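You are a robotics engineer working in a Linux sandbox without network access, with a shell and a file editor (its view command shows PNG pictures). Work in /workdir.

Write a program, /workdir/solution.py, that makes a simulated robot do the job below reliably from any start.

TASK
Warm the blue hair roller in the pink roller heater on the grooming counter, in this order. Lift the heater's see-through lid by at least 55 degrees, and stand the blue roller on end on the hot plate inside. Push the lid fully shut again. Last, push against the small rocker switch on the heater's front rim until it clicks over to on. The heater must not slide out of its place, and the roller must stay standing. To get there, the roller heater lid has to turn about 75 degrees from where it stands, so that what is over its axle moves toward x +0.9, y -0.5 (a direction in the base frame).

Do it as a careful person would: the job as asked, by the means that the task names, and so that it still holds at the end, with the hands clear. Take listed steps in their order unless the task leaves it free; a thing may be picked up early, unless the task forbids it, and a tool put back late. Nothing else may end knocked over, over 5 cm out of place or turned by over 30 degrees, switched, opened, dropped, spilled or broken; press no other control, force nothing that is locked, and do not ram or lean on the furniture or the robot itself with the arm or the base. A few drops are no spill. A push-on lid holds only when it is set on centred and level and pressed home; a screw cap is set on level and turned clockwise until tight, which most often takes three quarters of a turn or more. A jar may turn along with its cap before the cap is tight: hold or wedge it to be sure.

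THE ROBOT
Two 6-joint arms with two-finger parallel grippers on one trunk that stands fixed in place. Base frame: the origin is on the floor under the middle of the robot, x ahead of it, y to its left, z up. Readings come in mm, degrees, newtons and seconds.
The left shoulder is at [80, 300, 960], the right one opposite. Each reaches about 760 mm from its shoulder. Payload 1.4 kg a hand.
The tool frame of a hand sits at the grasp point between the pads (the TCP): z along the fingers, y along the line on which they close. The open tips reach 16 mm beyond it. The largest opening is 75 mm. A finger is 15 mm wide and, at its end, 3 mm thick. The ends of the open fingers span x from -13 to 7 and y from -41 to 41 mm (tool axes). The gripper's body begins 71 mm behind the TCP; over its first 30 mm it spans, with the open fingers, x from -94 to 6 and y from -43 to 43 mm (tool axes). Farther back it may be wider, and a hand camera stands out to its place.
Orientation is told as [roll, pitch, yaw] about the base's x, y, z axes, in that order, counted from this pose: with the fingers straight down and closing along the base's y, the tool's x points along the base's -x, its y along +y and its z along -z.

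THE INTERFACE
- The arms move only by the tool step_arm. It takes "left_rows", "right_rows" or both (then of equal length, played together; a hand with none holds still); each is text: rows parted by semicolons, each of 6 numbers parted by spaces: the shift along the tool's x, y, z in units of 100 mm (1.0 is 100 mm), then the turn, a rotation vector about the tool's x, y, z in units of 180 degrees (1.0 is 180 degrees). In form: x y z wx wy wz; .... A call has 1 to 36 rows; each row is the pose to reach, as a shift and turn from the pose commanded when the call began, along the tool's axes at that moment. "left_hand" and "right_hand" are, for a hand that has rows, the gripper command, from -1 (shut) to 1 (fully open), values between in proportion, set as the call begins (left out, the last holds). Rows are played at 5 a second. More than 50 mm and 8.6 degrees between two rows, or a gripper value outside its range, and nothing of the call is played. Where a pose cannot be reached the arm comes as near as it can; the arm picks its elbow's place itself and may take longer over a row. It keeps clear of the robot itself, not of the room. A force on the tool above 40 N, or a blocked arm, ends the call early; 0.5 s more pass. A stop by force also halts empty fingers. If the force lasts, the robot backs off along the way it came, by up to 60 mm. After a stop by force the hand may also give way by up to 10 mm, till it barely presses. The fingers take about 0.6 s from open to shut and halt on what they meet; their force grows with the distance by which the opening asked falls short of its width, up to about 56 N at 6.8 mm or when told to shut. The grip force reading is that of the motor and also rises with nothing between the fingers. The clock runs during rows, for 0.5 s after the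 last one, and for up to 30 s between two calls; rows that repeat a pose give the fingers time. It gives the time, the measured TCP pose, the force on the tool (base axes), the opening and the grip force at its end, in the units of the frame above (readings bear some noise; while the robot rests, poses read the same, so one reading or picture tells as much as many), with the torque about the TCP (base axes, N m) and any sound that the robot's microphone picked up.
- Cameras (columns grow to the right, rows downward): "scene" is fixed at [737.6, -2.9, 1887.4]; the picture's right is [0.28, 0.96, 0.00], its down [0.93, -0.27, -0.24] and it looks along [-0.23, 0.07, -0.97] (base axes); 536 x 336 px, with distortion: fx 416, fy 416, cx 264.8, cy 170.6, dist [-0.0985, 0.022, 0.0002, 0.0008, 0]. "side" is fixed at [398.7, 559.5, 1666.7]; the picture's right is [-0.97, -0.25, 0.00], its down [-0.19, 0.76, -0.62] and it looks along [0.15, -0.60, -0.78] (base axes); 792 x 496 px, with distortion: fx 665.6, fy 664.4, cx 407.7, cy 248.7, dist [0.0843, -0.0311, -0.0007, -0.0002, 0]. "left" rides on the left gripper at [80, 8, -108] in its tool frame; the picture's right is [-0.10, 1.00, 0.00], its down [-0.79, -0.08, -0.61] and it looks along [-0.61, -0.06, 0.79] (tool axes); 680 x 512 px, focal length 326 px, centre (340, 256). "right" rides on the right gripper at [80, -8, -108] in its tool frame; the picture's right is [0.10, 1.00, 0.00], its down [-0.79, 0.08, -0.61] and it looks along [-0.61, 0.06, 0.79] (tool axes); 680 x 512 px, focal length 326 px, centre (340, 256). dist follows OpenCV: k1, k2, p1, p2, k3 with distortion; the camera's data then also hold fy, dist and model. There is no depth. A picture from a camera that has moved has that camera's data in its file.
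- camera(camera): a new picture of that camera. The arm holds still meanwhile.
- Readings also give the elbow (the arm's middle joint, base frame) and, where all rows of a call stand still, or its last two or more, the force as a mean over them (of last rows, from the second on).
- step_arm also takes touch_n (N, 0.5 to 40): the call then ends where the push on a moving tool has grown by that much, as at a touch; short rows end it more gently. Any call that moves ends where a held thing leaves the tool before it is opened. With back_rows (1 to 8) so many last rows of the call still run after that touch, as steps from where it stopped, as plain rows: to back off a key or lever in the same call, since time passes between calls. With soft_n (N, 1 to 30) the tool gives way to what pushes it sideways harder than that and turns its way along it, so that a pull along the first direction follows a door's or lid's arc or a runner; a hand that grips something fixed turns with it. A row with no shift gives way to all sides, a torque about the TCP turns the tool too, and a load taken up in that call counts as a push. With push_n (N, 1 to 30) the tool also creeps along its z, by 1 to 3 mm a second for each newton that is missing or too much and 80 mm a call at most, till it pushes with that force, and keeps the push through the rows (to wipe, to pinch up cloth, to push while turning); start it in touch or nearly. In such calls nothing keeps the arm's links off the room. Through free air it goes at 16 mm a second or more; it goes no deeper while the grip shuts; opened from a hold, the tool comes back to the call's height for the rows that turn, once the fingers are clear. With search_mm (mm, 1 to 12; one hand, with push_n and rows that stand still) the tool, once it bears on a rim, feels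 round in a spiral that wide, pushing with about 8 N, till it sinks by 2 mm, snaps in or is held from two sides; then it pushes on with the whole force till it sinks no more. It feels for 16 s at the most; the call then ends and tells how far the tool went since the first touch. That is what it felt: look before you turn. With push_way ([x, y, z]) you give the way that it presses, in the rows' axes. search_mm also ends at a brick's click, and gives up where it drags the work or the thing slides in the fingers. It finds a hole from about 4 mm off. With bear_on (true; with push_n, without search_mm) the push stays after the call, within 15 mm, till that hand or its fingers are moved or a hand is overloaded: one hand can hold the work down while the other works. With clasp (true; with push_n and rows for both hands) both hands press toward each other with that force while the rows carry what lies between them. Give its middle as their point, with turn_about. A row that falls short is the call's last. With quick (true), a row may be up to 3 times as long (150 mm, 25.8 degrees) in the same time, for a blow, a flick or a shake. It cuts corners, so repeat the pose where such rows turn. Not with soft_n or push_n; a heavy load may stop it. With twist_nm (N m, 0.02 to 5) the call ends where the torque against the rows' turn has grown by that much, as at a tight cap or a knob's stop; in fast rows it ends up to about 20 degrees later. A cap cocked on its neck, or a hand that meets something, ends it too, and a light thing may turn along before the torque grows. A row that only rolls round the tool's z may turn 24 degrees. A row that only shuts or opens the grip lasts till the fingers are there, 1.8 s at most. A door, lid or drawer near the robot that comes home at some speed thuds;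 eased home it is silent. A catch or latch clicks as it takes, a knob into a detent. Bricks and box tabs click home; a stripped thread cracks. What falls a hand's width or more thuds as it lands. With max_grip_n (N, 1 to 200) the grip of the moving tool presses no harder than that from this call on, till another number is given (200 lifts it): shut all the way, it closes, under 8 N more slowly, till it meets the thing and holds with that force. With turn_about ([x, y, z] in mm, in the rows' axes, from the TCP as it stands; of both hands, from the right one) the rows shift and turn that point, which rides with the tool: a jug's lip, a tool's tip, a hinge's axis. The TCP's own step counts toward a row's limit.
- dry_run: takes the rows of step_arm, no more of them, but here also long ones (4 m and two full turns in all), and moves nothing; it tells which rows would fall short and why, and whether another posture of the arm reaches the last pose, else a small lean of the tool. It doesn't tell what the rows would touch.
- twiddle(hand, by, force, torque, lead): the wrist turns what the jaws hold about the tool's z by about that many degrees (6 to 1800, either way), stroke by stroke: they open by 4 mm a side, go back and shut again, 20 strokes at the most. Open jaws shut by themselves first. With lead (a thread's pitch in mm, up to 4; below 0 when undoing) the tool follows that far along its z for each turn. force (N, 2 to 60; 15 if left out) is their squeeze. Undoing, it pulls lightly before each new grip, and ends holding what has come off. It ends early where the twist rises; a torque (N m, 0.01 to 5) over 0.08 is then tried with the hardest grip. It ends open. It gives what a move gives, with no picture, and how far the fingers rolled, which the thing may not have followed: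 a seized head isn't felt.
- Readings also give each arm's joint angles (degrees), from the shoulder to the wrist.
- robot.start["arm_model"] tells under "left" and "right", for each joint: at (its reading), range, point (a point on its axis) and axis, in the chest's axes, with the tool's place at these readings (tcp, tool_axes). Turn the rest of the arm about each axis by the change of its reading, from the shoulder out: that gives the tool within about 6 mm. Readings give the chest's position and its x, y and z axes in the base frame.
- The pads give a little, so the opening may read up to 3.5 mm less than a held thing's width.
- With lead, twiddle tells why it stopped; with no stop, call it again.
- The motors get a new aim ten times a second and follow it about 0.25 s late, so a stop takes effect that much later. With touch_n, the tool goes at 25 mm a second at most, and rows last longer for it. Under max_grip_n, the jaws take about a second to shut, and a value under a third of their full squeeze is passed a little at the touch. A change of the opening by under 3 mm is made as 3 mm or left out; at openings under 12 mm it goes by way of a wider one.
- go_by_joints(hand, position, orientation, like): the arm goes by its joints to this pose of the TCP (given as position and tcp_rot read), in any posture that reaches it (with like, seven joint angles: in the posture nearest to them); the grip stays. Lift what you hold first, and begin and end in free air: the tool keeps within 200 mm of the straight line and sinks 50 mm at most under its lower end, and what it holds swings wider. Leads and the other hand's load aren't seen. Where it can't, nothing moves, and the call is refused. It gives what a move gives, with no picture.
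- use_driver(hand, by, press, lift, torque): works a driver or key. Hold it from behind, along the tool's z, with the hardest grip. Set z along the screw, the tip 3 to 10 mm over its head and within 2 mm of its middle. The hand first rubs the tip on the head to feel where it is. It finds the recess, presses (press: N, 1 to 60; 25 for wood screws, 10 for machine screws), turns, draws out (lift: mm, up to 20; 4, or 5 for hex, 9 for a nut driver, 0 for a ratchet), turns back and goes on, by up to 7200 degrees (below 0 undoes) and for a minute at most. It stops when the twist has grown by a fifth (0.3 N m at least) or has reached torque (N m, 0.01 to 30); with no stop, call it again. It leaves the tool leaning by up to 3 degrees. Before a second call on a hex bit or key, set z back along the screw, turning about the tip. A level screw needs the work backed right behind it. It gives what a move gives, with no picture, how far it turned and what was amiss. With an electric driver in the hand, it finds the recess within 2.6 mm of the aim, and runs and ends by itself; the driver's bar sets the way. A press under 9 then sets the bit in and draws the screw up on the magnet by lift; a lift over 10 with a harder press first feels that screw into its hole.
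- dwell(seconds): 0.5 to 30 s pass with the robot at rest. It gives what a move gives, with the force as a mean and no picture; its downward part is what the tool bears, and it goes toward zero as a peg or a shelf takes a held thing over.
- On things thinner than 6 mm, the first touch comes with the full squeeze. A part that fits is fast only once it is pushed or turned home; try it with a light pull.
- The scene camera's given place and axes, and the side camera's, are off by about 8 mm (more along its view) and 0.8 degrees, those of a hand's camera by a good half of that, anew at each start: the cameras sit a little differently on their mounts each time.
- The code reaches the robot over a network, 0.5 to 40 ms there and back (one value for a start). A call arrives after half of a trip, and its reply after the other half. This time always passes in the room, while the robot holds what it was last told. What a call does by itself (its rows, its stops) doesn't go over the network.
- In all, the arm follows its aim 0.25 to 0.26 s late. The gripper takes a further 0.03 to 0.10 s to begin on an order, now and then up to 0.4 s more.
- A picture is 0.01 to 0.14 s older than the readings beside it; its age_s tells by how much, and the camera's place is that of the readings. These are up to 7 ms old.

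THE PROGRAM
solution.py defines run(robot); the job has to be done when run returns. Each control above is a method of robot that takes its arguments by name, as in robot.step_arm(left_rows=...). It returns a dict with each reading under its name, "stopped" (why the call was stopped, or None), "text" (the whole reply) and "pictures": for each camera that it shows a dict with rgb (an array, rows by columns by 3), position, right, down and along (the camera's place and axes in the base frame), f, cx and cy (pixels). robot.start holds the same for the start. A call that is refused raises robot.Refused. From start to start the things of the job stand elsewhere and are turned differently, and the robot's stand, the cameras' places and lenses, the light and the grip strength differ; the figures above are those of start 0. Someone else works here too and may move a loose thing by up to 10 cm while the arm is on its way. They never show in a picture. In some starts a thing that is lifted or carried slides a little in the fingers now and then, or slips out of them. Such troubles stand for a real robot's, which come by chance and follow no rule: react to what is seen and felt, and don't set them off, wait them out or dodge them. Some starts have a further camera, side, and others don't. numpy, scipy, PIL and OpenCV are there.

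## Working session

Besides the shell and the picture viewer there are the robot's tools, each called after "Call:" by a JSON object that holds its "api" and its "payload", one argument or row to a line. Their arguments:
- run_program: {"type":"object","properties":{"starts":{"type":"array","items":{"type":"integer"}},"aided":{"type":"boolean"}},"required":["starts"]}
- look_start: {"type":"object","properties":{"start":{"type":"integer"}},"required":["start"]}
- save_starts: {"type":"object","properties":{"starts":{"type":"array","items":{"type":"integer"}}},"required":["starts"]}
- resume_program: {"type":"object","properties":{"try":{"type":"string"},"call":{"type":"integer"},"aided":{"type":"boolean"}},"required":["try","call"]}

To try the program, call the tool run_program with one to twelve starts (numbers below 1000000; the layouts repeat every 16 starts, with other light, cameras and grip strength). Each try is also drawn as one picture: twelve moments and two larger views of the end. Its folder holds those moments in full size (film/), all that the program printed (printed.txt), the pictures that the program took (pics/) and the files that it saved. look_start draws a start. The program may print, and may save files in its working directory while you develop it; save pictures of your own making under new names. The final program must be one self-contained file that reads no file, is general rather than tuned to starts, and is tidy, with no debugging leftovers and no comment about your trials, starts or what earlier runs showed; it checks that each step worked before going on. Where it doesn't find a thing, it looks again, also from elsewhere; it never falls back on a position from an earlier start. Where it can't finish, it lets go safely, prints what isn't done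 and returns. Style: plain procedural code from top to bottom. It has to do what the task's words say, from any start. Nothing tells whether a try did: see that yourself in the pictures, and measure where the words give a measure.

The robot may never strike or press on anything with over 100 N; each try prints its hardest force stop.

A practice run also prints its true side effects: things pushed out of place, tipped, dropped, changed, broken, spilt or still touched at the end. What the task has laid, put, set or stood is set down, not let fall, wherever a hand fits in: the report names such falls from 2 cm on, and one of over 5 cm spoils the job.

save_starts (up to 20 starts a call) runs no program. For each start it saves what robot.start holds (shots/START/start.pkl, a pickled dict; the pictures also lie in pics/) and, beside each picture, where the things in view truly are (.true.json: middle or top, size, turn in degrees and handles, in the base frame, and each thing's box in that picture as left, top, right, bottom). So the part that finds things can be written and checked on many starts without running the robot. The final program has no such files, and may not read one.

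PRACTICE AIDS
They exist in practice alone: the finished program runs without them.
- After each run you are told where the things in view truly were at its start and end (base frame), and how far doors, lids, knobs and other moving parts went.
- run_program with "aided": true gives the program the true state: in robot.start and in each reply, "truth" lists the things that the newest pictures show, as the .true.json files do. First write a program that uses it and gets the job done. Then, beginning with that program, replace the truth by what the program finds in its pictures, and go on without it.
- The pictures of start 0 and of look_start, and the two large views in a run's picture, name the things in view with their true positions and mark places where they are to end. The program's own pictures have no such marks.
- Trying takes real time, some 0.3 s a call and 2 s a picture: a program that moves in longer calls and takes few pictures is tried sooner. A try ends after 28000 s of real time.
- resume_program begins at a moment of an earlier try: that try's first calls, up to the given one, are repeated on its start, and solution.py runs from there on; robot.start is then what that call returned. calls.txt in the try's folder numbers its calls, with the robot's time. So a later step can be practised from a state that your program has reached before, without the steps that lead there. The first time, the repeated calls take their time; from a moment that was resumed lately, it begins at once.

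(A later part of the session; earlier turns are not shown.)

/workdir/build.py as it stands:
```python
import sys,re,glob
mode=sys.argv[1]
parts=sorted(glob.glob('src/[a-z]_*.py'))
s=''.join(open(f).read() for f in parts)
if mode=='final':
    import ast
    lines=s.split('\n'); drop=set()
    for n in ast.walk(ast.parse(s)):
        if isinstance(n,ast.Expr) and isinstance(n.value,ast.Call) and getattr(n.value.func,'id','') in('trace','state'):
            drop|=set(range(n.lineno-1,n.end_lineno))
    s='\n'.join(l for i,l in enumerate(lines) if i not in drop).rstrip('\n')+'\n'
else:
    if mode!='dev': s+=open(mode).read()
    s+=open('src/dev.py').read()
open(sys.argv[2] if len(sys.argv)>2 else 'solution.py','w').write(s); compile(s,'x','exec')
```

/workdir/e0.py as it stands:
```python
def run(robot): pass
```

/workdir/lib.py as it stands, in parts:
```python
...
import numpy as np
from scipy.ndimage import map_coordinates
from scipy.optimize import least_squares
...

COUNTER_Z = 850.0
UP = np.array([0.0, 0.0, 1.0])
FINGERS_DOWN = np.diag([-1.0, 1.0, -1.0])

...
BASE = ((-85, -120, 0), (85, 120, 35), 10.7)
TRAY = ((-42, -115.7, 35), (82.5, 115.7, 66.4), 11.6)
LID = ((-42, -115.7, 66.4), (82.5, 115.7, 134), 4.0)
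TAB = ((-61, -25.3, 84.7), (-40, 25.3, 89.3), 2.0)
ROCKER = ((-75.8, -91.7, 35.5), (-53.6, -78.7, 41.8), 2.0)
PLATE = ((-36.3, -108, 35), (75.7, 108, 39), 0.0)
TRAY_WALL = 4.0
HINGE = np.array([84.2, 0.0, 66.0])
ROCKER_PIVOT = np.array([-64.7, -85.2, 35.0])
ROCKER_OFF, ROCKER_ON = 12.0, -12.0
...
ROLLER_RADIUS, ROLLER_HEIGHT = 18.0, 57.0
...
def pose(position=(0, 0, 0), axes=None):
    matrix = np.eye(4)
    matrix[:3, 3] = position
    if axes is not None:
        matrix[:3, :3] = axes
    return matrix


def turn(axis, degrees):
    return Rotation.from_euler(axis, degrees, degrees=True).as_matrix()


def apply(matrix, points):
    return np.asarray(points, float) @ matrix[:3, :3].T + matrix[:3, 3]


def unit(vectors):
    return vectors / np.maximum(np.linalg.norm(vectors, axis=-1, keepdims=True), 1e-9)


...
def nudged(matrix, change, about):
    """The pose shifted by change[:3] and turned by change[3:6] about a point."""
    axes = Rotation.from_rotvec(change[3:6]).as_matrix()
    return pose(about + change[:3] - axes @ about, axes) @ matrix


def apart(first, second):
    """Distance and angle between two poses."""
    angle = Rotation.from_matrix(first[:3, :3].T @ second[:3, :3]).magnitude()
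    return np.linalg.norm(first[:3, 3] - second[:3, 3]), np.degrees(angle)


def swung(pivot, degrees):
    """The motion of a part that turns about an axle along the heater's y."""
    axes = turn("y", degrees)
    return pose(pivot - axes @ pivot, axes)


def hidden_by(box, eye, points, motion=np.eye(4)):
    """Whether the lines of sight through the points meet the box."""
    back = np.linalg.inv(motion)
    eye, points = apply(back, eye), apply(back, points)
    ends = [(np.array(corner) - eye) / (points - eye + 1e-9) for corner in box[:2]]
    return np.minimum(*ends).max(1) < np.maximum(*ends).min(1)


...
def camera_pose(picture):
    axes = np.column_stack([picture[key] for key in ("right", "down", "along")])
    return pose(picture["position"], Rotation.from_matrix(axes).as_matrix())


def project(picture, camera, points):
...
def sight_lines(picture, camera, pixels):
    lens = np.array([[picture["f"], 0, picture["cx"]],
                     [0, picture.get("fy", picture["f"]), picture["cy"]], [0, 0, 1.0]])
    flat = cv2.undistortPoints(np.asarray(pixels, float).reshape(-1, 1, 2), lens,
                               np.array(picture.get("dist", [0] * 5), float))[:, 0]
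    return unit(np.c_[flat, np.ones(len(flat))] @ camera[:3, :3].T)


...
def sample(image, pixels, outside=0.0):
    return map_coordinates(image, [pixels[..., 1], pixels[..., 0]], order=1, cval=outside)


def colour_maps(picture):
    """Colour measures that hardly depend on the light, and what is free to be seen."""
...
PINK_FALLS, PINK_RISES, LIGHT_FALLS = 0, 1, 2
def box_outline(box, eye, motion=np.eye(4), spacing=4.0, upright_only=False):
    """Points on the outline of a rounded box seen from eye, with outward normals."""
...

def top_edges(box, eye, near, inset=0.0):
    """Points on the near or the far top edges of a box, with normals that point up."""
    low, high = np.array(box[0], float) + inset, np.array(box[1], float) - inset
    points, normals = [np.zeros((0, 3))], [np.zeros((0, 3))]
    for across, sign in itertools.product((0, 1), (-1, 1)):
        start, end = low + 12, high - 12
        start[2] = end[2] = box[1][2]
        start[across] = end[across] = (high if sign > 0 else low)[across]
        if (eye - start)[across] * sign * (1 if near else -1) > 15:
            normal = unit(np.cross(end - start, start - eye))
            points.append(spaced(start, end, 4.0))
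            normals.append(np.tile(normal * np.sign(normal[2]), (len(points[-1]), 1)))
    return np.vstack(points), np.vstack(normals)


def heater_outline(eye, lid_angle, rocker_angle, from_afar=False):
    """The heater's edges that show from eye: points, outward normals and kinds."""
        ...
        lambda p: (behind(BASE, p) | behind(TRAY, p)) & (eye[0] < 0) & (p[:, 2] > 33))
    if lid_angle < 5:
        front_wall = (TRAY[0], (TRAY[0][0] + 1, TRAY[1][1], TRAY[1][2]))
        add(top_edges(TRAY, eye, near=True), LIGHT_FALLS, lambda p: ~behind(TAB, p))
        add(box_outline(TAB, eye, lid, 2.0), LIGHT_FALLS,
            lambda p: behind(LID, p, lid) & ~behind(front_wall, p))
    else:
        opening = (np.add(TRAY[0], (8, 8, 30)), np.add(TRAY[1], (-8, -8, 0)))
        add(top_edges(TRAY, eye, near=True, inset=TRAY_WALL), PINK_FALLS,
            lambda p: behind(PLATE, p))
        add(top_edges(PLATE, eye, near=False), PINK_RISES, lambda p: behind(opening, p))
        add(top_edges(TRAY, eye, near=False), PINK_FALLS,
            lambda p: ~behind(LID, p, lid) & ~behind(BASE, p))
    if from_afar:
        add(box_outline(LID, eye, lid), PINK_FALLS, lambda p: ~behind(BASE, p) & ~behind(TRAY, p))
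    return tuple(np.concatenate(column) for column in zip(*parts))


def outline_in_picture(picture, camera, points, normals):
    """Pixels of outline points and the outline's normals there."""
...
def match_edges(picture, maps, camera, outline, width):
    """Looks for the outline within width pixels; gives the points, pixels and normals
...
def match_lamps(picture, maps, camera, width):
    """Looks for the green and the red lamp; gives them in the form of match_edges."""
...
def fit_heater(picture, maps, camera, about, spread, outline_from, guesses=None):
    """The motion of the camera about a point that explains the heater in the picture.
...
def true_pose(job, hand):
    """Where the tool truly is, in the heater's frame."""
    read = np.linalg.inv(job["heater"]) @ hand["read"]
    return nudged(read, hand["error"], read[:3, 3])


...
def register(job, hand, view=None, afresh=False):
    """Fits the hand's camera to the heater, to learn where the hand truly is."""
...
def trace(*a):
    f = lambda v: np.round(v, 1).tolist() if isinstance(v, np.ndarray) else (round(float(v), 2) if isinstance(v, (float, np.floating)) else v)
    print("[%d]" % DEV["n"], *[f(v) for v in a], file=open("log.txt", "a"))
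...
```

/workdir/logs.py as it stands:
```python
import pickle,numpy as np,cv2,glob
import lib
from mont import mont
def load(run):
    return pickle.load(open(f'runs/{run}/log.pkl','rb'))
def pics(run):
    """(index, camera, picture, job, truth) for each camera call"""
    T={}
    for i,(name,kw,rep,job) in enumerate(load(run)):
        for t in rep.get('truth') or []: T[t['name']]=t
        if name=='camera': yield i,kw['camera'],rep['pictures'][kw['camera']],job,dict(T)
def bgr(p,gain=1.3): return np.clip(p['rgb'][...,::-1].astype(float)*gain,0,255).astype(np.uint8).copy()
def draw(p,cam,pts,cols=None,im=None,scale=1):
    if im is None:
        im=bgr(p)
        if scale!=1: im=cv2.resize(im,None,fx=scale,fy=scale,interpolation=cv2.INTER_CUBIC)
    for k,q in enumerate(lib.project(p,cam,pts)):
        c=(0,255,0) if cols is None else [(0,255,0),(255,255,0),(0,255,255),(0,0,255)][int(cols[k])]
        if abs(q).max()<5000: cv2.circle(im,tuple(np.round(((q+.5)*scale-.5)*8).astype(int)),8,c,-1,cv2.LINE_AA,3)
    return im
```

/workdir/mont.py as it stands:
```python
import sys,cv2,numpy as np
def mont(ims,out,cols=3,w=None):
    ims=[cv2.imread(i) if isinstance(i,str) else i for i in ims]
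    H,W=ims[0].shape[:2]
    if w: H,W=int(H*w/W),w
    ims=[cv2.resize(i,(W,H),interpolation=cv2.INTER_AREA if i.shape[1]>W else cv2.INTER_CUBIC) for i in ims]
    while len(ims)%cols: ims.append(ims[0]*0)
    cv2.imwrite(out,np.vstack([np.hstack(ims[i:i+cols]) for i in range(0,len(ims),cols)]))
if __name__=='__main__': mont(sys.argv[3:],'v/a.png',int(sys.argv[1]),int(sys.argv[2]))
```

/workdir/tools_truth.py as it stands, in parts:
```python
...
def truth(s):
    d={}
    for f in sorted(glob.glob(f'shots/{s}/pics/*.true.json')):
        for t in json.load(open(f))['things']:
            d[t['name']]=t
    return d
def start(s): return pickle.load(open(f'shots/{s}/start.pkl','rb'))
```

View /workdir/v/a.png

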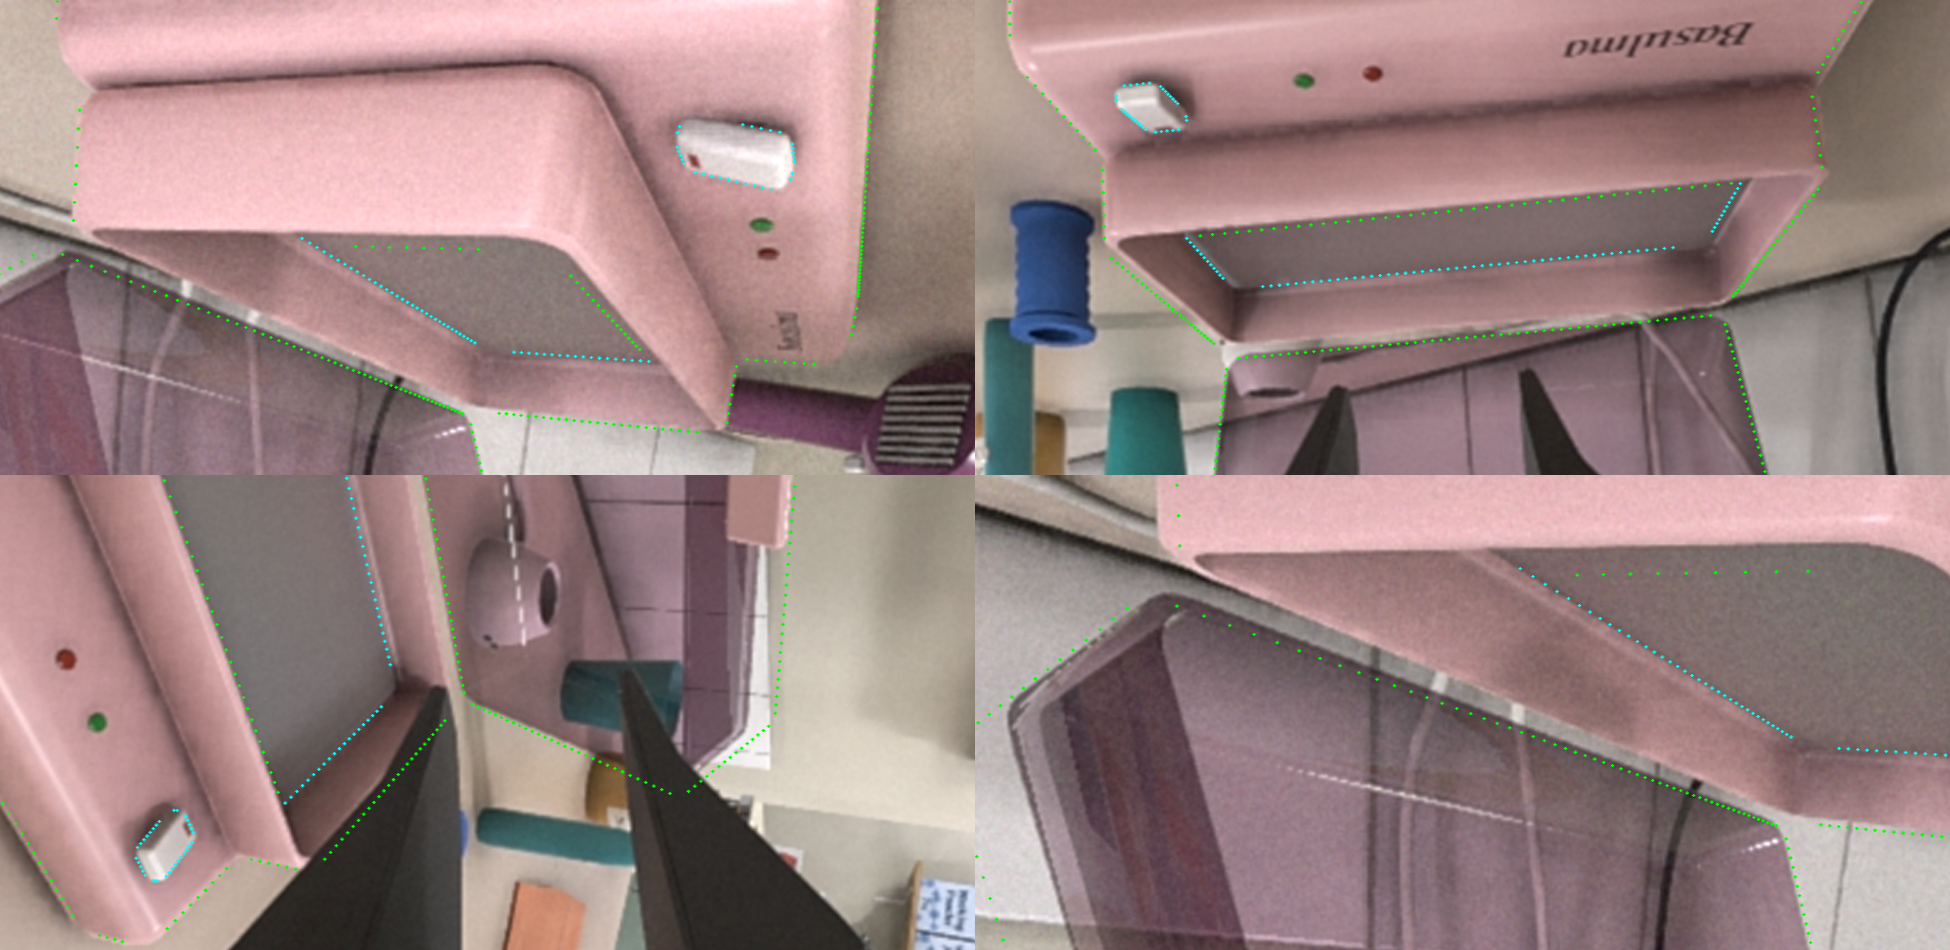

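```bash
cd /workdir && cat > t8.py <<'E'
from logs import *
import lib
from lib import *
V=pickle.load(open('v/open.pkl','rb')); V=[v for k,v in enumerate(V) if k not in(0,8)]
names=['wall','rimz','farin','px0','px1','py','lidtop','lidr','lidy','lidx0','lidx1','lidz0','trx1']
g0=np.array([2.5,65.5,1.0,-36,76,108,118,6,115.7,-42,82.5,66.4,82.5])
def outline(eye,a,g):
    lid=swung(HINGE,a); parts=[]
    LID=((g[9],-g[8],g[11]),(g[10],g[8],g[6]),g[7]); PLATE=((g[3],-g[5],35),(g[4],g[5],39),0); TRAY=((-42,-115.7,35),(g[12],115.7,66.4),11.6); RIM=((-42,-115.7,35),(g[12],115.7,g[1]),0)
    def add(edges,kind,shown,tag):
        p,n=edges; k=shown(p+3*n); parts.append((p[k],n[k],np.full(k.sum(),kind),np.full(k.sum(),tag)))
    behind=lambda b,p,m=np.eye(4): hidden_by(b,eye,p,m)
    add(box_outline(BASE,eye),0,lambda p:~behind(TRAY,p)&~behind(LID,p,lid),0)
    add(box_outline(TRAY,eye,upright_only=True),0,lambda p:~behind(BASE,p)&~behind(LID,p,lid),1)
    add(box_outline(ROCKER,eye,swung(ROCKER_PIVOT,12),2.0),1,lambda p:(behind(BASE,p)|behind(TRAY,p))&(eye[0]<0)&(p[:,2]>33),2)
    opening=(np.add(TRAY[0],(8,8,30)),np.add(TRAY[1],(-8,-8,0)))
    add(top_edges(RIM,eye,True,g[0]),0,lambda p:behind(PLATE,p),3)
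    add(top_edges(PLATE,eye,False),1,lambda p:behind(opening,p),4)
    add(top_edges(RIM,eye,False,g[2]),0,lambda p:~behind(LID,p,lid)&~behind(BASE,p),5)
    add(box_outline(LID,eye,lid),0,lambda p:~behind(BASE,p)&~behind(TRAY,p)&~behind(TAB,p,lid),6)
    return tuple(np.concatenate(c) for c in zip(*parts))
cams=[v[2] for v in V]; g=g0.copy()
for it,w in enumerate((14,10,8,6,4,4,3,3)):
    rows=[];rs=[];tags=[]
    for k,(p,m,_,a) in enumerate(V):
        cam=cams[k]; eye=cam[:3,3]; o=outline(eye,a,g)
        pts,found,ac,_=match_edges(p,m,cam,o[:3],w)
        idx=[np.abs(o[0]-q).sum(1).argmin() for q in pts]; nn=o[1][idx]; tg=o[3][idx]
        l=match_lamps(p,m,cam,w); n0=len(pts)
        pts,found,ac=[np.concatenate(z) for z in zip((pts,found,ac),l)]
        f=lambda c,P:((project(p,c,P)-found)*ac).sum(1)
        r=f(cam,pts); J=np.zeros((len(r),len(g)+6*len(V)))
        for j in range(6):
            d=np.zeros(6); d[j]=1e-3 if j>2 else .1; J[:,len(g)+6*k+j]=(f(nudged(cam,d,eye),pts)-r)/d[j]
        for j in range(len(g)):
            g2=g.copy(); g2[j]+=.05; o2=outline(eye,a,g2); P=pts.copy()
            for i in range(n0):
                c=o2[0][o2[3]==tg[i]]
                if len(c):
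                    dd=c-pts[i]; b=(dd**2).sum(1).argmin(); s=dd[b]@nn[i]
                    if abs(s)<.15: P[i]+=s*nn[i]
            J[:,j]=(f(cam,P)-r)/.05
        rows.append(J); rs.append(r); tags.append(np.r_[tg,np.full(len(r)-n0,7)])
    J=np.vstack(rows); r=np.concatenate(rs); tags=np.concatenate(tags); W=1/(1+(r/(w/3))**2)
    pr=np.r_[np.full(len(g),1/3**2),np.tile([.02]*3+[2000]*3,len(V))]
    d=-np.linalg.solve((J.T*W)@J+np.diag(pr),(J.T*W)@r); g+=d[:len(g)]
    cams=[nudged(c,d[len(g)+6*k:][:6],c[:3,3]) for k,c in enumerate(cams)]
    print(dict(zip(names,g.round(1).tolist())),[round(float(np.median(abs(r[tags==t]))),2) for t in range(8)])
print([round(float(x),1) for c,v in zip(cams,V) for x in apart(c,v[2])])
ims=[]
for k in (0,2,3,5,6,9,10,12,13):
    o=outline(cams[k][:3,3],V[k][3],g); ims.append(draw(V[k][0],cams[k],o[0],o[2])[:340])
mont(ims,'v/a.png',3)
E
python3 t8.py
```

```text
{'wall': 3.4, 'rimz': 65.1, 'farin': 2.7, 'px0': -36.0, 'px1': 76.1, 'py': 109.2, 'lidtop': 114.7, 'lidr': 10.1, 'lidy': 114.6, 'lidx0': -40.7, 'lidx1': 82.4, 'lidz0': 62.1, 'trx1': 82.7} [0.31, 0.4, 0.29, 2.15, 0.35, 0.95, 1.49, 0.17]
{'wall': 3.7, 'rimz': 64.9, 'farin': 2.4, 'px0': -36.0, 'px1': 76.1, 'py': 109.3, 'lidtop': 114.3, 'lidr': 10.5, 'lidy': 114.8, 'lidx0': -40.2, 'lidx1': 82.2, 'lidz0': 62.1, 'trx1': 83.1} [0.43, 0.44, 0.23, 0.33, 0.34, 0.23, 0.87, 0.12]
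{'wall': 3.7, 'rimz': 64.8, 'farin': 2.5, 'px0': -36.0, 'px1': 75.9, 'py': 109.1, 'lidtop': 115.2, 'lidr': 12.5, 'lidy': 115.2, 'lidx0': -40.0, 'lidx1': 83.3, 'lidz0': 61.6, 'trx1': 83.3} [0.42, 0.37, 0.22, 0.32, 0.35, 0.22, 0.87, 0.11]
{'wall': 3.6, 'rimz': 64.9, 'farin': 2.6, 'px0': -36.0, 'px1': 76.0, 'py': 109.1, 'lidtop': 114.8, 'lidr': 12.3, 'lidy': 115.6, 'lidx0': -40.2, 'lidx1': 82.8, 'lidz0': 62.3, 'trx1': 83.3} [0.41, 0.37, 0.24, 0.29, 0.34, 0.22, 0.92, 0.13]
{'wall': 3.7, 'rimz': 64.9, 'farin': 2.5, 'px0': -36.0, 'px1': 76.2, 'py': 109.2, 'lidtop': 114.9, 'lidr': 12.4, 'lidy': 115.4, 'lidx0': -40.4, 'lidx1': 83.3, 'lidz0': 62.0, 'trx1': 83.3} [0.38, 0.35, 0.21, 0.29, 0.33, 0.22, 0.9, 0.14]
{'wall': 3.6, 'rimz': 64.9, 'farin': 2.4, 'px0': -36.0, 'px1': 76.4, 'py': 109.3, 'lidtop': 114.3, 'lidr': 11.6, 'lidy': 115.5, 'lidx0': -40.5, 'lidx1': 82.9, 'lidz0': 62.4, 'trx1': 83.2} [0.37, 0.33, 0.2, 0.26, 0.32, 0.19, 0.63, 0.14]
{'wall': 3.7, 'rimz': 64.9, 'farin': 2.5, 'px0': -36.0, 'px1': 76.4, 'py': 109.2, 'lidtop': 114.7, 'lidr': 12.9, 'lidy': 115.8, 'lidx0': -40.5, 'lidx1': 83.6, 'lidz0': 62.1, 'trx1': 83.2} [0.36, 0.3, 0.18, 0.27, 0.31, 0.19, 0.64, 0.13]
{'wall': 3.6, 'rimz': 65.0, 'farin': 2.4, 'px0': -36.0, 'px1': 76.8, 'py': 109.3, 'lidtop': 114.1, 'lidr': 11.8, 'lidy': 115.7, 'lidx0': -40.5, 'lidx1': 83.4, 'lidz0': 62.5, 'trx1': 83.2} [0.34, 0.33, 0.17, 0.24, 0.31, 0.18, 0.56, 0.14]
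[6.9, 1.1, 11.7, 1.9, 5.4, 1.0, 2.5, 0.3, 0.9, 0.3, 1.4, 0.5, 1.5, 0.9, 5.8, 1.0, 7.3, 1.2, 1.3, 0.2, 0.9, 0.1, 0.9, 0.2, 1.0, 0.3, 1.0, 0.3]
```

View /workdir/v/a.png

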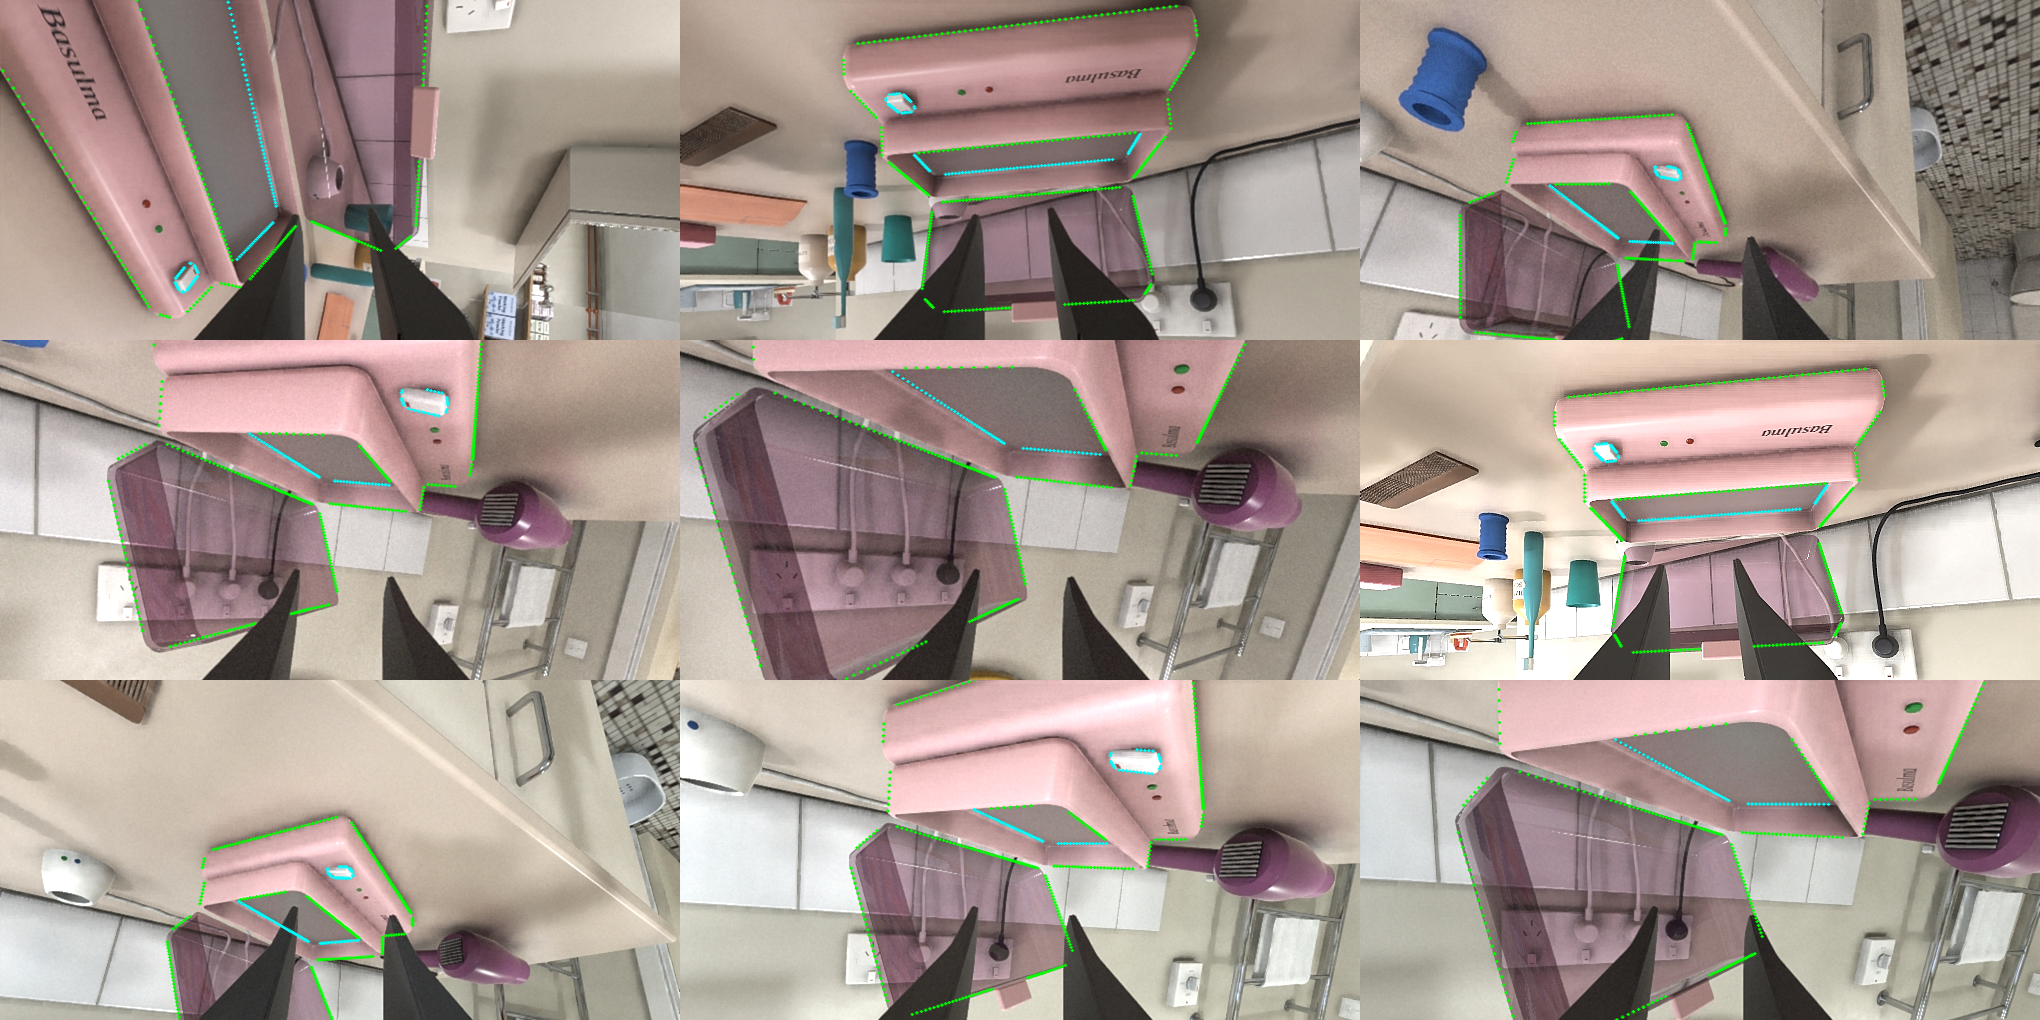

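```bash
cd /workdir && python3 - <<'E'
import re
s=open('src/a_head.py').read()
s=s.replace("TRAY = ((-42, -115.7, 35), (82.5, 115.7, 66.4), 11.6)","TRAY = ((-42, -115.7, 35), (83.2, 115.7, 66.4), 11.6)\nRIM = ((-39.6, -113.3, 35), (80.8, 113.3, 65), 0.0)\nWELL = ((-38.4, -112.1, 35), (79.6, 112.1, 65), 0.0)")
s=s.replace("LID = ((-42, -115.7, 66.4), (82.5, 115.7, 134), 4.0)","LID = ((-41, -115.7, 62.5), (83.3, 115.7, 114.3), 11.8)")
s=s.replace("PLATE = ((-36.3, -108, 35), (75.7, 108, 39), 0.0)\nTRAY_WALL = 4.0\n","PLATE = ((-36, -109.3, 35), (76.6, 109.3, 39), 0.0)\n")
open('src/a_head.py','w').write(s)
s=open('src/b_vision.py').read()
s=s.replace('''def top_edges(box, eye, near, inset=0.0):''','''def top_edges(box, eye, near):''').replace("low, high = np.array(box[0], float) + inset, np.array(box[1], float) - inset","low, high = np.array(box[0], float), np.array(box[1], float)")
s=s.replace('''        add(top_edges(TRAY, eye, near=True, inset=TRAY_WALL), PINK_FALLS,
            lambda p: behind(PLATE, p))''','''        add(top_edges(WELL, eye, near=True), PINK_FALLS, lambda p: behind(PLATE, p))''')
s=s.replace("add(top_edges(TRAY, eye, near=False), PINK_FALLS,","add(top_edges(RIM, eye, near=False), PINK_FALLS,")
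s=s.replace("""        add(box_outline(LID, eye, lid), PINK_FALLS, lambda p: ~behind(BASE, p) & ~behind(TRAY, p))""","""        add(box_outline(LID, eye, lid), PINK_FALLS,
            lambda p: ~behind(BASE, p) & ~behind(TRAY, p) & ~behind(TAB, p, lid))""")
s+='''

def heater_from_afar(picture, lid_angle):
    """The heater's pose on the counter in a fixed camera's picture, or None."""
    maps, camera = colour_maps(picture), camera_pose(picture)
    xs, ys = np.meshgrid(np.arange(300, 1100, 5.0), np.arange(-750, 750, 5.0), indexing="ij")
    plan = np.dstack([xs, ys, np.full(xs.shape, COUNTER_Z + 50)])
    pink = (sample(maps["pink"], project(picture, camera, plan)) > 0.14).astype(np.float32)
    around = np.dstack(np.meshgrid(*[np.arange(-180, 181, 5.0)] * 2, indexing="ij"))
    yaws = np.arange(-90, 90, 6)
    scores = []
    for yaw in yaws:
        beyond = (np.abs(around @ turn("z", yaw)[:2, :2]) - BASE[1][:2]).max(2)
        shape = (beyond < 0) - 1.0 * ((beyond > 10) & (beyond < 45))
        scores.append(cv2.filter2D(pink, -1, shape / (beyond < 0).sum(),
                                   borderType=cv2.BORDER_CONSTANT))
    scores = np.array(scores) * (xs < FARTHEST_X)
    small = np.arange(-20, 21, 5)
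    guesses = np.array([[x, y, 0, 0, 0, np.radians(yaw)]
                        for x in small for y in small for yaw in (-9, -6, -3, 0, 3, 6, 9)])
    best, most = None, 0
    for _ in range(2):
        k, i, j = np.unravel_index(scores.argmax(), scores.shape)
        for yaw in ((yaws[k], yaws[k] + 180) if scores[k, i, j] > 0.4 else ()):
            heater = pose([xs[i, j], ys[i, j], COUNTER_Z], turn("z", yaw))
            change, _, count, share = fit_heater(
                picture, maps, np.linalg.inv(heater) @ camera, np.zeros(3),
                np.array([20, 20, 3, 0.01, 0.01, 0.1]),
                lambda eye: heater_outline(eye, lid_angle, ROCKER_OFF, from_afar=True), guesses)
            trace("afar", yaw, scores[k, i, j], change[:3], count, share)
            if count > max(most, 100) and share > 0.5:
                best, most = heater @ np.linalg.inv(nudged(np.eye(4), change * [1, 1, 0, 0, 0, 1],
                                                           np.zeros(3))), count
        scores[:, np.hypot(xs - xs[i, j], ys - ys[i, j]) < 120] = 0
    return best
'''
open('src/b_vision.py','w').write(s)
s=open('src/a_head.py').read()
s=s.replace("COUNTER_Z = 850.0\n","COUNTER_Z = 850.0\nFARTHEST_X = 920.0\n")
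open('src/a_head.py','w').write(s)
E
python3 build.py e0.py lib.py; cat > t9.py <<'E'
import sys,time
from logs import *
from lib import *
from tools_truth import *
L=[]
lib.trace=lambda *a: L.append((int(a[1]),round(float(a[2]),2),int(a[4]),round(float(a[5]),2)))
for s in sorted(int(d.split('/')[1]) for d in glob.glob('shots/*')):
    if len(sys.argv)>1 and str(s) not in sys.argv[1:]: continue
    st=start(s); T=truth(s)
    for c in ('scene','side'):
        if c not in st['pictures']: continue
        L.clear(); t=time.process_time(); h=heater_from_afar(st['pictures'][c],0)
        e=None if h is None else ((h[:2,3]-T['roller heater']['centre'][:2]).round().tolist(),round(np.degrees(np.arctan2(h[1,0],h[0,0]))+30,1))
        print(s,c,e,L,round(time.process_time()-t,1))
E
python3 t9.py
```

```text
0 scene ([3.0, 1.0], np.float64(-0.5)) [(-30, 0.98, 190, 0.69), (150, 0.98, 120, 0.41), (42, 0.48, 35, 0.1), (222, 0.48, 28, 0.09)] 1.5
0 side ([-5.0, -9.0], np.float64(0.8)) [(-30, 0.76, 240, 0.76), (150, 0.76, 118, 0.44)] 0.7
1 scene ([-2.0, -13.0], np.float64(0.1)) [(-24, 0.89, 285, 0.9), (156, 0.89, 142, 0.49), (42, 0.48, 34, 0.1), (222, 0.48, 25, 0.09)] 1.4
1 side ([2.0, 1.0], np.float64(0.2)) [(-30, 0.88, 291, 0.83), (150, 0.88, 146, 0.5), (30, 0.52, 15, 0.06), (210, 0.52, 17, 0.06)] 1.5
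2 scene ([-2.0, -5.0], np.float64(-0.1)) [(-30, 0.98, 209, 0.87), (150, 0.98, 136, 0.69)] 0.6
2 side ([-9.0, -4.0], np.float64(0.1)) [(-30, 0.86, 292, 0.96), (150, 0.86, 174, 0.64), (-42, 0.65, 127, 0.42), (138, 0.65, 106, 0.4)] 1.4
3 scene ([-12.0, -13.0], np.float64(-0.5)) [(-30, 0.99, 280, 0.85), (150, 0.99, 220, 0.74)] 0.6
3 side ([1.0, -2.0], np.float64(0.3)) [(-30, 0.79, 287, 0.92), (150, 0.79, 151, 0.51), (48, 0.49, 21, 0.06), (228, 0.49, 25, 0.07)] 1.7
4 scene ([-1.0, -10.0], np.float64(-0.7)) [(-30, 0.91, 272, 0.86), (150, 0.91, 143, 0.46), (42, 0.46, 39, 0.11), (222, 0.46, 24, 0.08)] 1.6
4 side ([-13.0, -6.0], np.float64(-0.3)) [(-30, 0.86, 220, 0.75), (150, 0.86, 59, 0.21), (-24, 0.56, 84, 0.29), (156, 0.56, 66, 0.23)] 1.6
5 scene ([3.0, -2.0], np.float64(1.3)) [(-30, 0.99, 243, 0.88), (150, 0.99, 127, 0.62)] 0.7
5 side ([-12.0, 7.0], np.float64(0.3)) [(-30, 0.83, 230, 0.71), (150, 0.83, 110, 0.32), (0, 0.48, 60, 0.2), (180, 0.48, 78, 0.27)] 1.6
6 scene ([-2.0, 11.0], np.float64(0.1)) [(-30, 0.97, 254, 0.98), (150, 0.97, 143, 0.45), (0, 0.45, 61, 0.36), (180, 0.45, 56, 0.38)] 1.3
6 side None [(54, 0.76, 65, 0.23), (234, 0.76, 77, 0.24), (60, 0.53, 54, 0.17), (240, 0.53, 35, 0.11)] 1.5
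7 scene ([10.0, -15.0], np.float64(0.1)) [(-30, 0.95, 188, 0.65), (150, 0.95, 105, 0.33), (30, 0.45, 34, 0.1), (210, 0.45, 18, 0.06)] 1.5
7 side ([4.0, 4.0], np.float64(0.1)) [(-30, 0.8, 312, 0.87), (150, 0.8, 158, 0.51), (42, 0.49, 18, 0.05), (222, 0.49, 20, 0.05)] 1.6
8 scene ([13.0, -2.0], np.float64(0.5)) [(-30, 0.99, 245, 1.0), (150, 0.99, 165, 0.72)] 0.6
8 side ([-8.0, -5.0], np.float64(0.1)) [(-30, 0.83, 264, 0.84), (150, 0.83, 124, 0.43), (-18, 0.5, 67, 0.24), (162, 0.5, 63, 0.22)] 1.5
9 scene ([-9.0, 17.0], np.float64(0.2)) [(-30, 0.98, 194, 0.98), (150, 0.98, 159, 0.72)] 0.5
9 side None [(0, 0.76, 37, 0.11), (180, 0.76, 60, 0.18), (54, 0.72, 67, 0.22), (234, 0.72, 47, 0.16)] 1.4
10 scene ([0.0, 7.0], np.float64(-0.6)) [(-30, 0.95, 131, 0.65), (150, 0.95, 73, 0.3)] 0.6
10 side ([10.0, 5.0], np.float64(-0.2)) [(-30, 0.84, 232, 0.72), (150, 0.84, 125, 0.37), (-30, 0.54, 105, 0.33), (150, 0.54, 66, 0.19)] 1.6
11 scene ([0.0, 5.0], np.float64(-0.3)) [(-30, 0.95, 273, 0.89), (150, 0.95, 144, 0.52)] 0.8
11 side ([2.0, -14.0], np.float64(0.2)) [(-30, 0.87, 215, 0.76), (150, 0.87, 101, 0.38), (-24, 0.56, 100, 0.34), (156, 0.56, 51, 0.17)] 1.5
12 scene ([11.0, -1.0], np.float64(0.5)) [(-30, 0.99, 189, 0.92), (150, 0.99, 144, 0.73)] 0.6
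12 side ([-10.0, 3.0], np.float64(0.5)) [(-24, 0.72, 284, 0.94), (156, 0.72, 94, 0.37), (0, 0.59, 40, 0.14), (180, 0.59, 43, 0.16)] 1.5
13 scene ([12.0, -2.0], np.float64(-0.1)) [(-30, 0.89, 309, 0.91), (150, 0.89, 149, 0.48), (42, 0.48, 24, 0.08), (222, 0.48, 26, 0.09)] 1.4
13 side ([6.0, 11.0], np.float64(-0.1)) [(-30, 0.87, 276, 0.95), (150, 0.87, 147, 0.49), (-42, 0.53, 163, 0.53), (138, 0.53, 77, 0.26)] 1.4
14 scene ([-16.0, -8.0], np.float64(0.5)) [(-30, 0.98, 242, 0.91), (150, 0.98, 166, 0.65), (36, 0.47, 45, 0.13), (216, 0.47, 24, 0.08)] 1.3
14 side ([4.0, -7.0], np.float64(0.4)) [(-18, 0.71, 246, 0.77), (162, 0.71, 99, 0.38), (0, 0.61, 36, 0.12), (180, 0.61, 34, 0.13)] 1.5
15 scene ([4.0, 8.0], np.float64(-0.1)) [(-30, 0.99, 299, 0.94), (150, 0.99, 186, 0.69)] 0.6
15 side ([10.0, -5.0], np.float64(0.3)) [(-36, 0.77, 276, 0.9), (144, 0.77, 137, 0.5)] 0.9
```

```bash
cd /workdir && python3 - <<'E'
s=open('src/b_vision.py').read()
a=s.index("    best, most = None, 0\n    for _ in range(2):")
s=s[:a]+'''    best, most = None, 0
    for _ in range(3):
        k, i, j = np.unravel_index(scores.argmax(), scores.shape)
        if scores[k, i, j] < 0.5:
            break
        heater = pose([xs[i, j], ys[i, j], COUNTER_Z], turn("z", yaws[k]))
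        change, _, count, share = fit_heater(
            picture, maps, np.linalg.inv(heater) @ camera, np.zeros(3),
            np.array([20, 20, 3, 0.01, 0.01, 0.1]),
            lambda eye: heater_outline(eye, lid_angle, ROCKER_OFF, from_afar=True), guesses)
        trace("afar", yaws[k], scores[k, i, j], change[:3], count, share)
        if count > max(most, 80) and share > 0.45:
            flat = nudged(np.eye(4), change * [1, 1, 0, 0, 0, 1], np.zeros(3))
            best, most = heater @ np.linalg.inv(flat), count
        scores[:, np.hypot(xs - xs[i, j], ys - ys[i, j]) < 120] = 0
    return best


def edge_score(picture, maps, camera, outline):
    """How well an outline lies on edges of the picture."""
    points, normals, kinds = outline
    pixels, across = outline_in_picture(picture, camera, points, normals)
    inner, outer = pixels - 1.5 * across, pixels + 1.5 * across
    pink, red = (sample(maps[key], inner) - sample(maps[key], outer) for key in ("pink", "red"))
    step = np.choose(kinds, [pink, -pink, red])
    beside_pink = sample(maps["pink"], np.where(kinds[:, None] == PINK_RISES, outer, inner)) > 0.12
    return np.sum(np.tanh(np.maximum(step, 0) / 0.2) ** 2 * beside_pink
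                  * (sample(maps["free"], pixels) > 0.99))


def lid_outline(eye, angle):
    lid = swung(HINGE, angle)
    points, normals = box_outline(LID, eye, lid)
    keep = ~(hidden_by(BASE, eye, points) | hidden_by(TRAY, eye, points)
             | hidden_by(TAB, eye, points, lid))
    tab, tab_normals = box_outline(TAB, eye, lid, 1.0)
    on_lid = hidden_by(LID, eye, tab + 2 * tab_normals, lid)
    return (np.vstack([points[keep], tab]), np.vstack([normals[keep], tab_normals]),
            np.r_[np.full(keep.sum(), PINK_FALLS), np.where(on_lid, LIGHT_FALLS, PINK_FALLS)])


def rocker_outline(eye, angle):
    points, normals = box_outline(ROCKER, eye, swung(ROCKER_PIVOT, angle), 1.0)
    keep = points[:, 2] > 36
    return points[keep], normals[keep], np.full(keep.sum(), PINK_RISES)


def best_angle(picture, maps, camera, outline_at, angles):
    """The angle of a moving part that fits the picture best."""
    scores = [edge_score(picture, maps, camera, outline_at(camera[:3, 3], a)) for a in angles]
    return angles[np.argmax(gaussian_filter1d(scores, 1.0, mode="nearest"))]


# ---------------------------------------------------------------- the roller's outline

def blue_patches(maps, smallest):
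    """The borders of the blue patches in a picture, the largest first."""
    borders = cv2.findContours((maps["blue"] > 0.28).astype(np.uint8), cv2.RETR_EXTERNAL,
                               cv2.CHAIN_APPROX_NONE)[0]
    patches = []
    for border in sorted(borders, key=cv2.contourArea, reverse=True)[:30]:
        inside = cv2.drawContours(np.zeros(maps["blue"].shape, np.uint8), [border], 0, 1, -1) > 0
        if inside.sum() >= smallest and np.percentile(maps["blue"][inside], 75) > 0.42:
            patches.append(border[:, 0].astype(float))
    return patches


def fit_roller(picture, maps, camera, border, axis, tilt_spread, heater_hides=False):
    """Fits a cylinder into the planes that touch a patch's border.
    Gives its middle, its axis and the misfit in pixels."""
    eye, lines = camera[:3, 3], sight_lines(picture, camera, border)
    toward = unit(lines.mean(0))
    sideways = np.linalg.svd(toward[None])[2][1:]
    angles = np.radians(np.arange(0, 360, 7.5))
    ways = np.c_[np.cos(angles), np.sin(angles)] @ sideways
    reach = (lines @ ways.T / (lines @ toward)[:, None]).max(0)
    planes = unit(ways - reach[:, None] * toward)
    distance = 27 / reach.mean()
    tilts = np.linalg.svd(axis[None])[2][1:]

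    def touching(state):
        now = unit(axis + state[3:] @ tilts)
        along = (planes @ now)[:, None]
        return (state[:3] + np.sign(along) * now * ROLLER_HEIGHT / 2
                + unit(planes - along * now) * ROLLER_RADIUS)

    def beyond(state):
        return (((touching(state) - eye) * planes).sum(1) * picture["f"]
                / np.linalg.norm(state[:3] - eye))

    def misfit(state):
        off = beyond(state)
        softened = np.where(off > 0, 2 * np.sqrt(np.log1p((off / 2) ** 2)) * weight, off)
        return np.r_[softened, 2 * state[3:] / np.radians(tilt_spread)]

    state, weight = np.r_[eye + distance * toward, 0, 0], np.ones(len(planes))
    open_view = 1.0 - cv2.dilate(maps["robot"], np.ones((7, 7), np.uint8))
    for _ in range(3):
        state = least_squares(misfit, state, x_scale=[1, 1, 1, 0.03, 0.03]).x
        weight = 1.0 * (sample(open_view, project(picture, camera, touching(state))) > 0.5)
        if heater_hides:
            weight *= ~hidden_by(TRAY, eye, touching(state), stop=True)
    error = np.sqrt((misfit(state) ** 2).sum() / max(weight.sum() - 5, 1))
    return state[:3], unit(axis + state[3:] @ tilts), error
'''
s=s.replace("def rocker_outline","def rocker_outline")
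open('src/b_vision.py','w').write(s)
s=open('src/a_head.py').read()
s=s.replace("from scipy.ndimage import map_coordinates","from scipy.ndimage import gaussian_filter1d, map_coordinates")
s=s.replace('''def hidden_by(box, eye, points, motion=np.eye(4)):
    """Whether the lines of sight through the points meet the box."""''','''def hidden_by(box, eye, points, motion=np.eye(4), stop=False):
    """Whether the lines of sight through the points (with stop: up to them) meet the box."""''')
s=s.replace("    return np.minimum(*ends).max(1) < np.maximum(*ends).min(1)","    return np.minimum(*ends).max(1) < np.minimum(np.maximum(*ends).min(1), 1 if stop else np.inf)")
open('src/a_head.py','w').write(s)
E
python3 build.py e0.py lib.py; cat > t10.py <<'E'
from logs import *
from lib import *
import time
lib.trace=lambda *a: None
for run in ('005_start0','005_start5'):
  for i,c,p,job,T in pics(run):
    if c in('left','right') and (i>44 or i<13):
        job['heater']=lib.pose(T['roller heater']['centre'][:2]+[850],lib.turn('z',-30)); job['lid']=T['roller heater lid']['now']
        h=job['hands'][c]; m=colour_maps(p); ok=register(job,h,(p,m),afresh=(c=='right'))
        cam=true_pose(job,h)@h['mount']
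        t=time.process_time()
        la=best_angle(p,m,cam,lid_outline,np.arange(-3,98,.5)); ra=best_angle(p,m,cam,rocker_outline,np.arange(-20,21,2))
        print(run,i,c,ok,'lid',job['lid'],la,'rocker',ra,round(time.process_time()-t,2))
        tr=apply(np.linalg.inv(job['heater']),T['blue hair roller']['centre'])
        for b in blue_patches(m,150):
            cc,ax,e=fit_roller(p,m,cam,b,UP,4)
            print('      ',len(b),(cc-tr).round(1),round(np.linalg.norm(tr-cam[:3,3])),round(np.linalg.norm(cc-cam[:3,3])/np.linalg.norm(tr-cam[:3,3]),3),ax.round(2),round(e,2))
E
python3 t10.py
```

```text
005_start0 3 left True lid -0.0 0.0 rocker 12 0.26
       154 [ 6.2 -4.2 -3.3] 443 1.018 [-0.01 -0.    1.  ] 0.31
005_start0 5 left True lid -0.0 0.0 rocker -20 0.26
       127 [ 38.6 -33.1 -11. ] 398 1.13 [-0.    0.03  1.  ] 0.49
005_start0 12 left True lid -0.0 0.0 rocker -20 0.25
005_start0 45 left True lid 67.4 81.5 rocker -20 0.28
       117 [  9.1 -11.2 -10.3] 369 1.048 [-0. -0.  1.] 0.15
005_start0 47 left True lid 67.4 70.5 rocker 10 0.28
005_start0 49 left True lid 67.4 68.5 rocker 4 0.26
       208 [10.3 -6.6 -4.1] 402 1.032 [-0.02  0.02  1.  ] 0.59
005_start0 51 left True lid 67.4 69.0 rocker 12 0.26
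       164 [ 6.2 -4.6 -1.6] 431 1.018 [-0.01 -0.    1.  ] 0.35
005_start0 57 right True lid 67.4 97.5 rocker 12 0.26
       267 [ 5.3  2.7 -2.9] 317 1.021 [-0.01 -0.01  1.  ] 0.18
005_start0 59 right True lid 67.4 68.0 rocker 12 0.26
       357 [ 3.2  1.2 -1.3] 235 1.015 [-0.   -0.01  1.  ] 0.2
005_start0 61 right True lid 67.4 68.0 rocker 12 0.26
       91 [ 83.8  41.3 -29.2] 199 1.487 [-0.01 -0.    1.  ] 0.46
005_start0 63 right True lid 67.4 88.0 rocker -20 0.26
005_start5 3 left True lid -0.0 0.0 rocker 14 0.25
       136 [ 15.4 -12.5  -4.6] 547 1.037 [-0.01  0.02  1.  ] 0.27
005_start5 5 left True lid -0.0 0.0 rocker -20 0.25
       127 [ 30.8 -31.3  -7.4] 520 1.085 [-0.02  0.07  1.  ] 0.99
005_start5 9 left True lid -0.0 0.0 rocker -20 0.27
       134 [ 21.5 -23.9  -4.7] 504 1.064 [-0.01  0.04  1.  ] 1.25
005_start5 46 left True lid 62.0 62.0 rocker -20 0.26
005_start5 48 left True lid 61.8 64.5 rocker 12 0.26
       80 [ 42.6 -47.7 -22.4] 548 1.123 [-0. -0.  1.] 0.13
005_start5 50 left True lid 61.8 63.0 rocker 6 0.26
       169 [ 14.  -10.7  -5.5] 517 1.036 [-0.01  0.01  1.  ] 0.2
005_start5 52 left True lid 61.8 63.5 rocker 12 0.25
       136 [ 18.5 -13.4  -5.9] 542 1.043 [-0.01  0.01  1.  ] 0.25
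005_start5 58 right True lid 61.8 62.0 rocker 12 0.25
005_start5 60 right True lid 61.8 62.5 rocker 12 0.27
005_start5 62 right True lid 61.8 62.0 rocker 12 0.28
005_start5 64 right True lid 61.8 62.0 rocker -20 0.26
```

```bash
cd /workdir && cat > t11.py <<'E'
from logs import *
from lib import *
lib.trace=lambda *a: None
ims=[]
for run in ('005_start0','005_start5'):
  for i,c,p,job,T in pics(run):
    if c in('left','right') and (i,run[-1]) in ((45,'0'),(47,'0'),(51,'0'),(57,'0'),(48,'5'),(52,'5')):
        job['heater']=lib.pose(T['roller heater']['centre'][:2]+[850],lib.turn('z',-30)); job['lid']=T['roller heater lid']['now']
        h=job['hands'][c]; m=colour_maps(p); ok=register(job,h,(p,m),afresh=(c=='right'))
        cam=true_pose(job,h)@h['mount']
        o=lid_outline(cam[:3,3],job['lid']); im=draw(p,cam,o[0],o[2],scale=2)
        x,y=(project(p,cam,apply(swung(HINGE,job['lid']),[-10,0,90]))*2).astype(int)
        x=np.clip(x-330,0,1360-660); y=np.clip(y-300,0,1024-600); ims.append(im[y:y+600,x:x+660])
mont(ims,'v/a.png',3)
E
python3 t11.py
```

```text
(no output)
```

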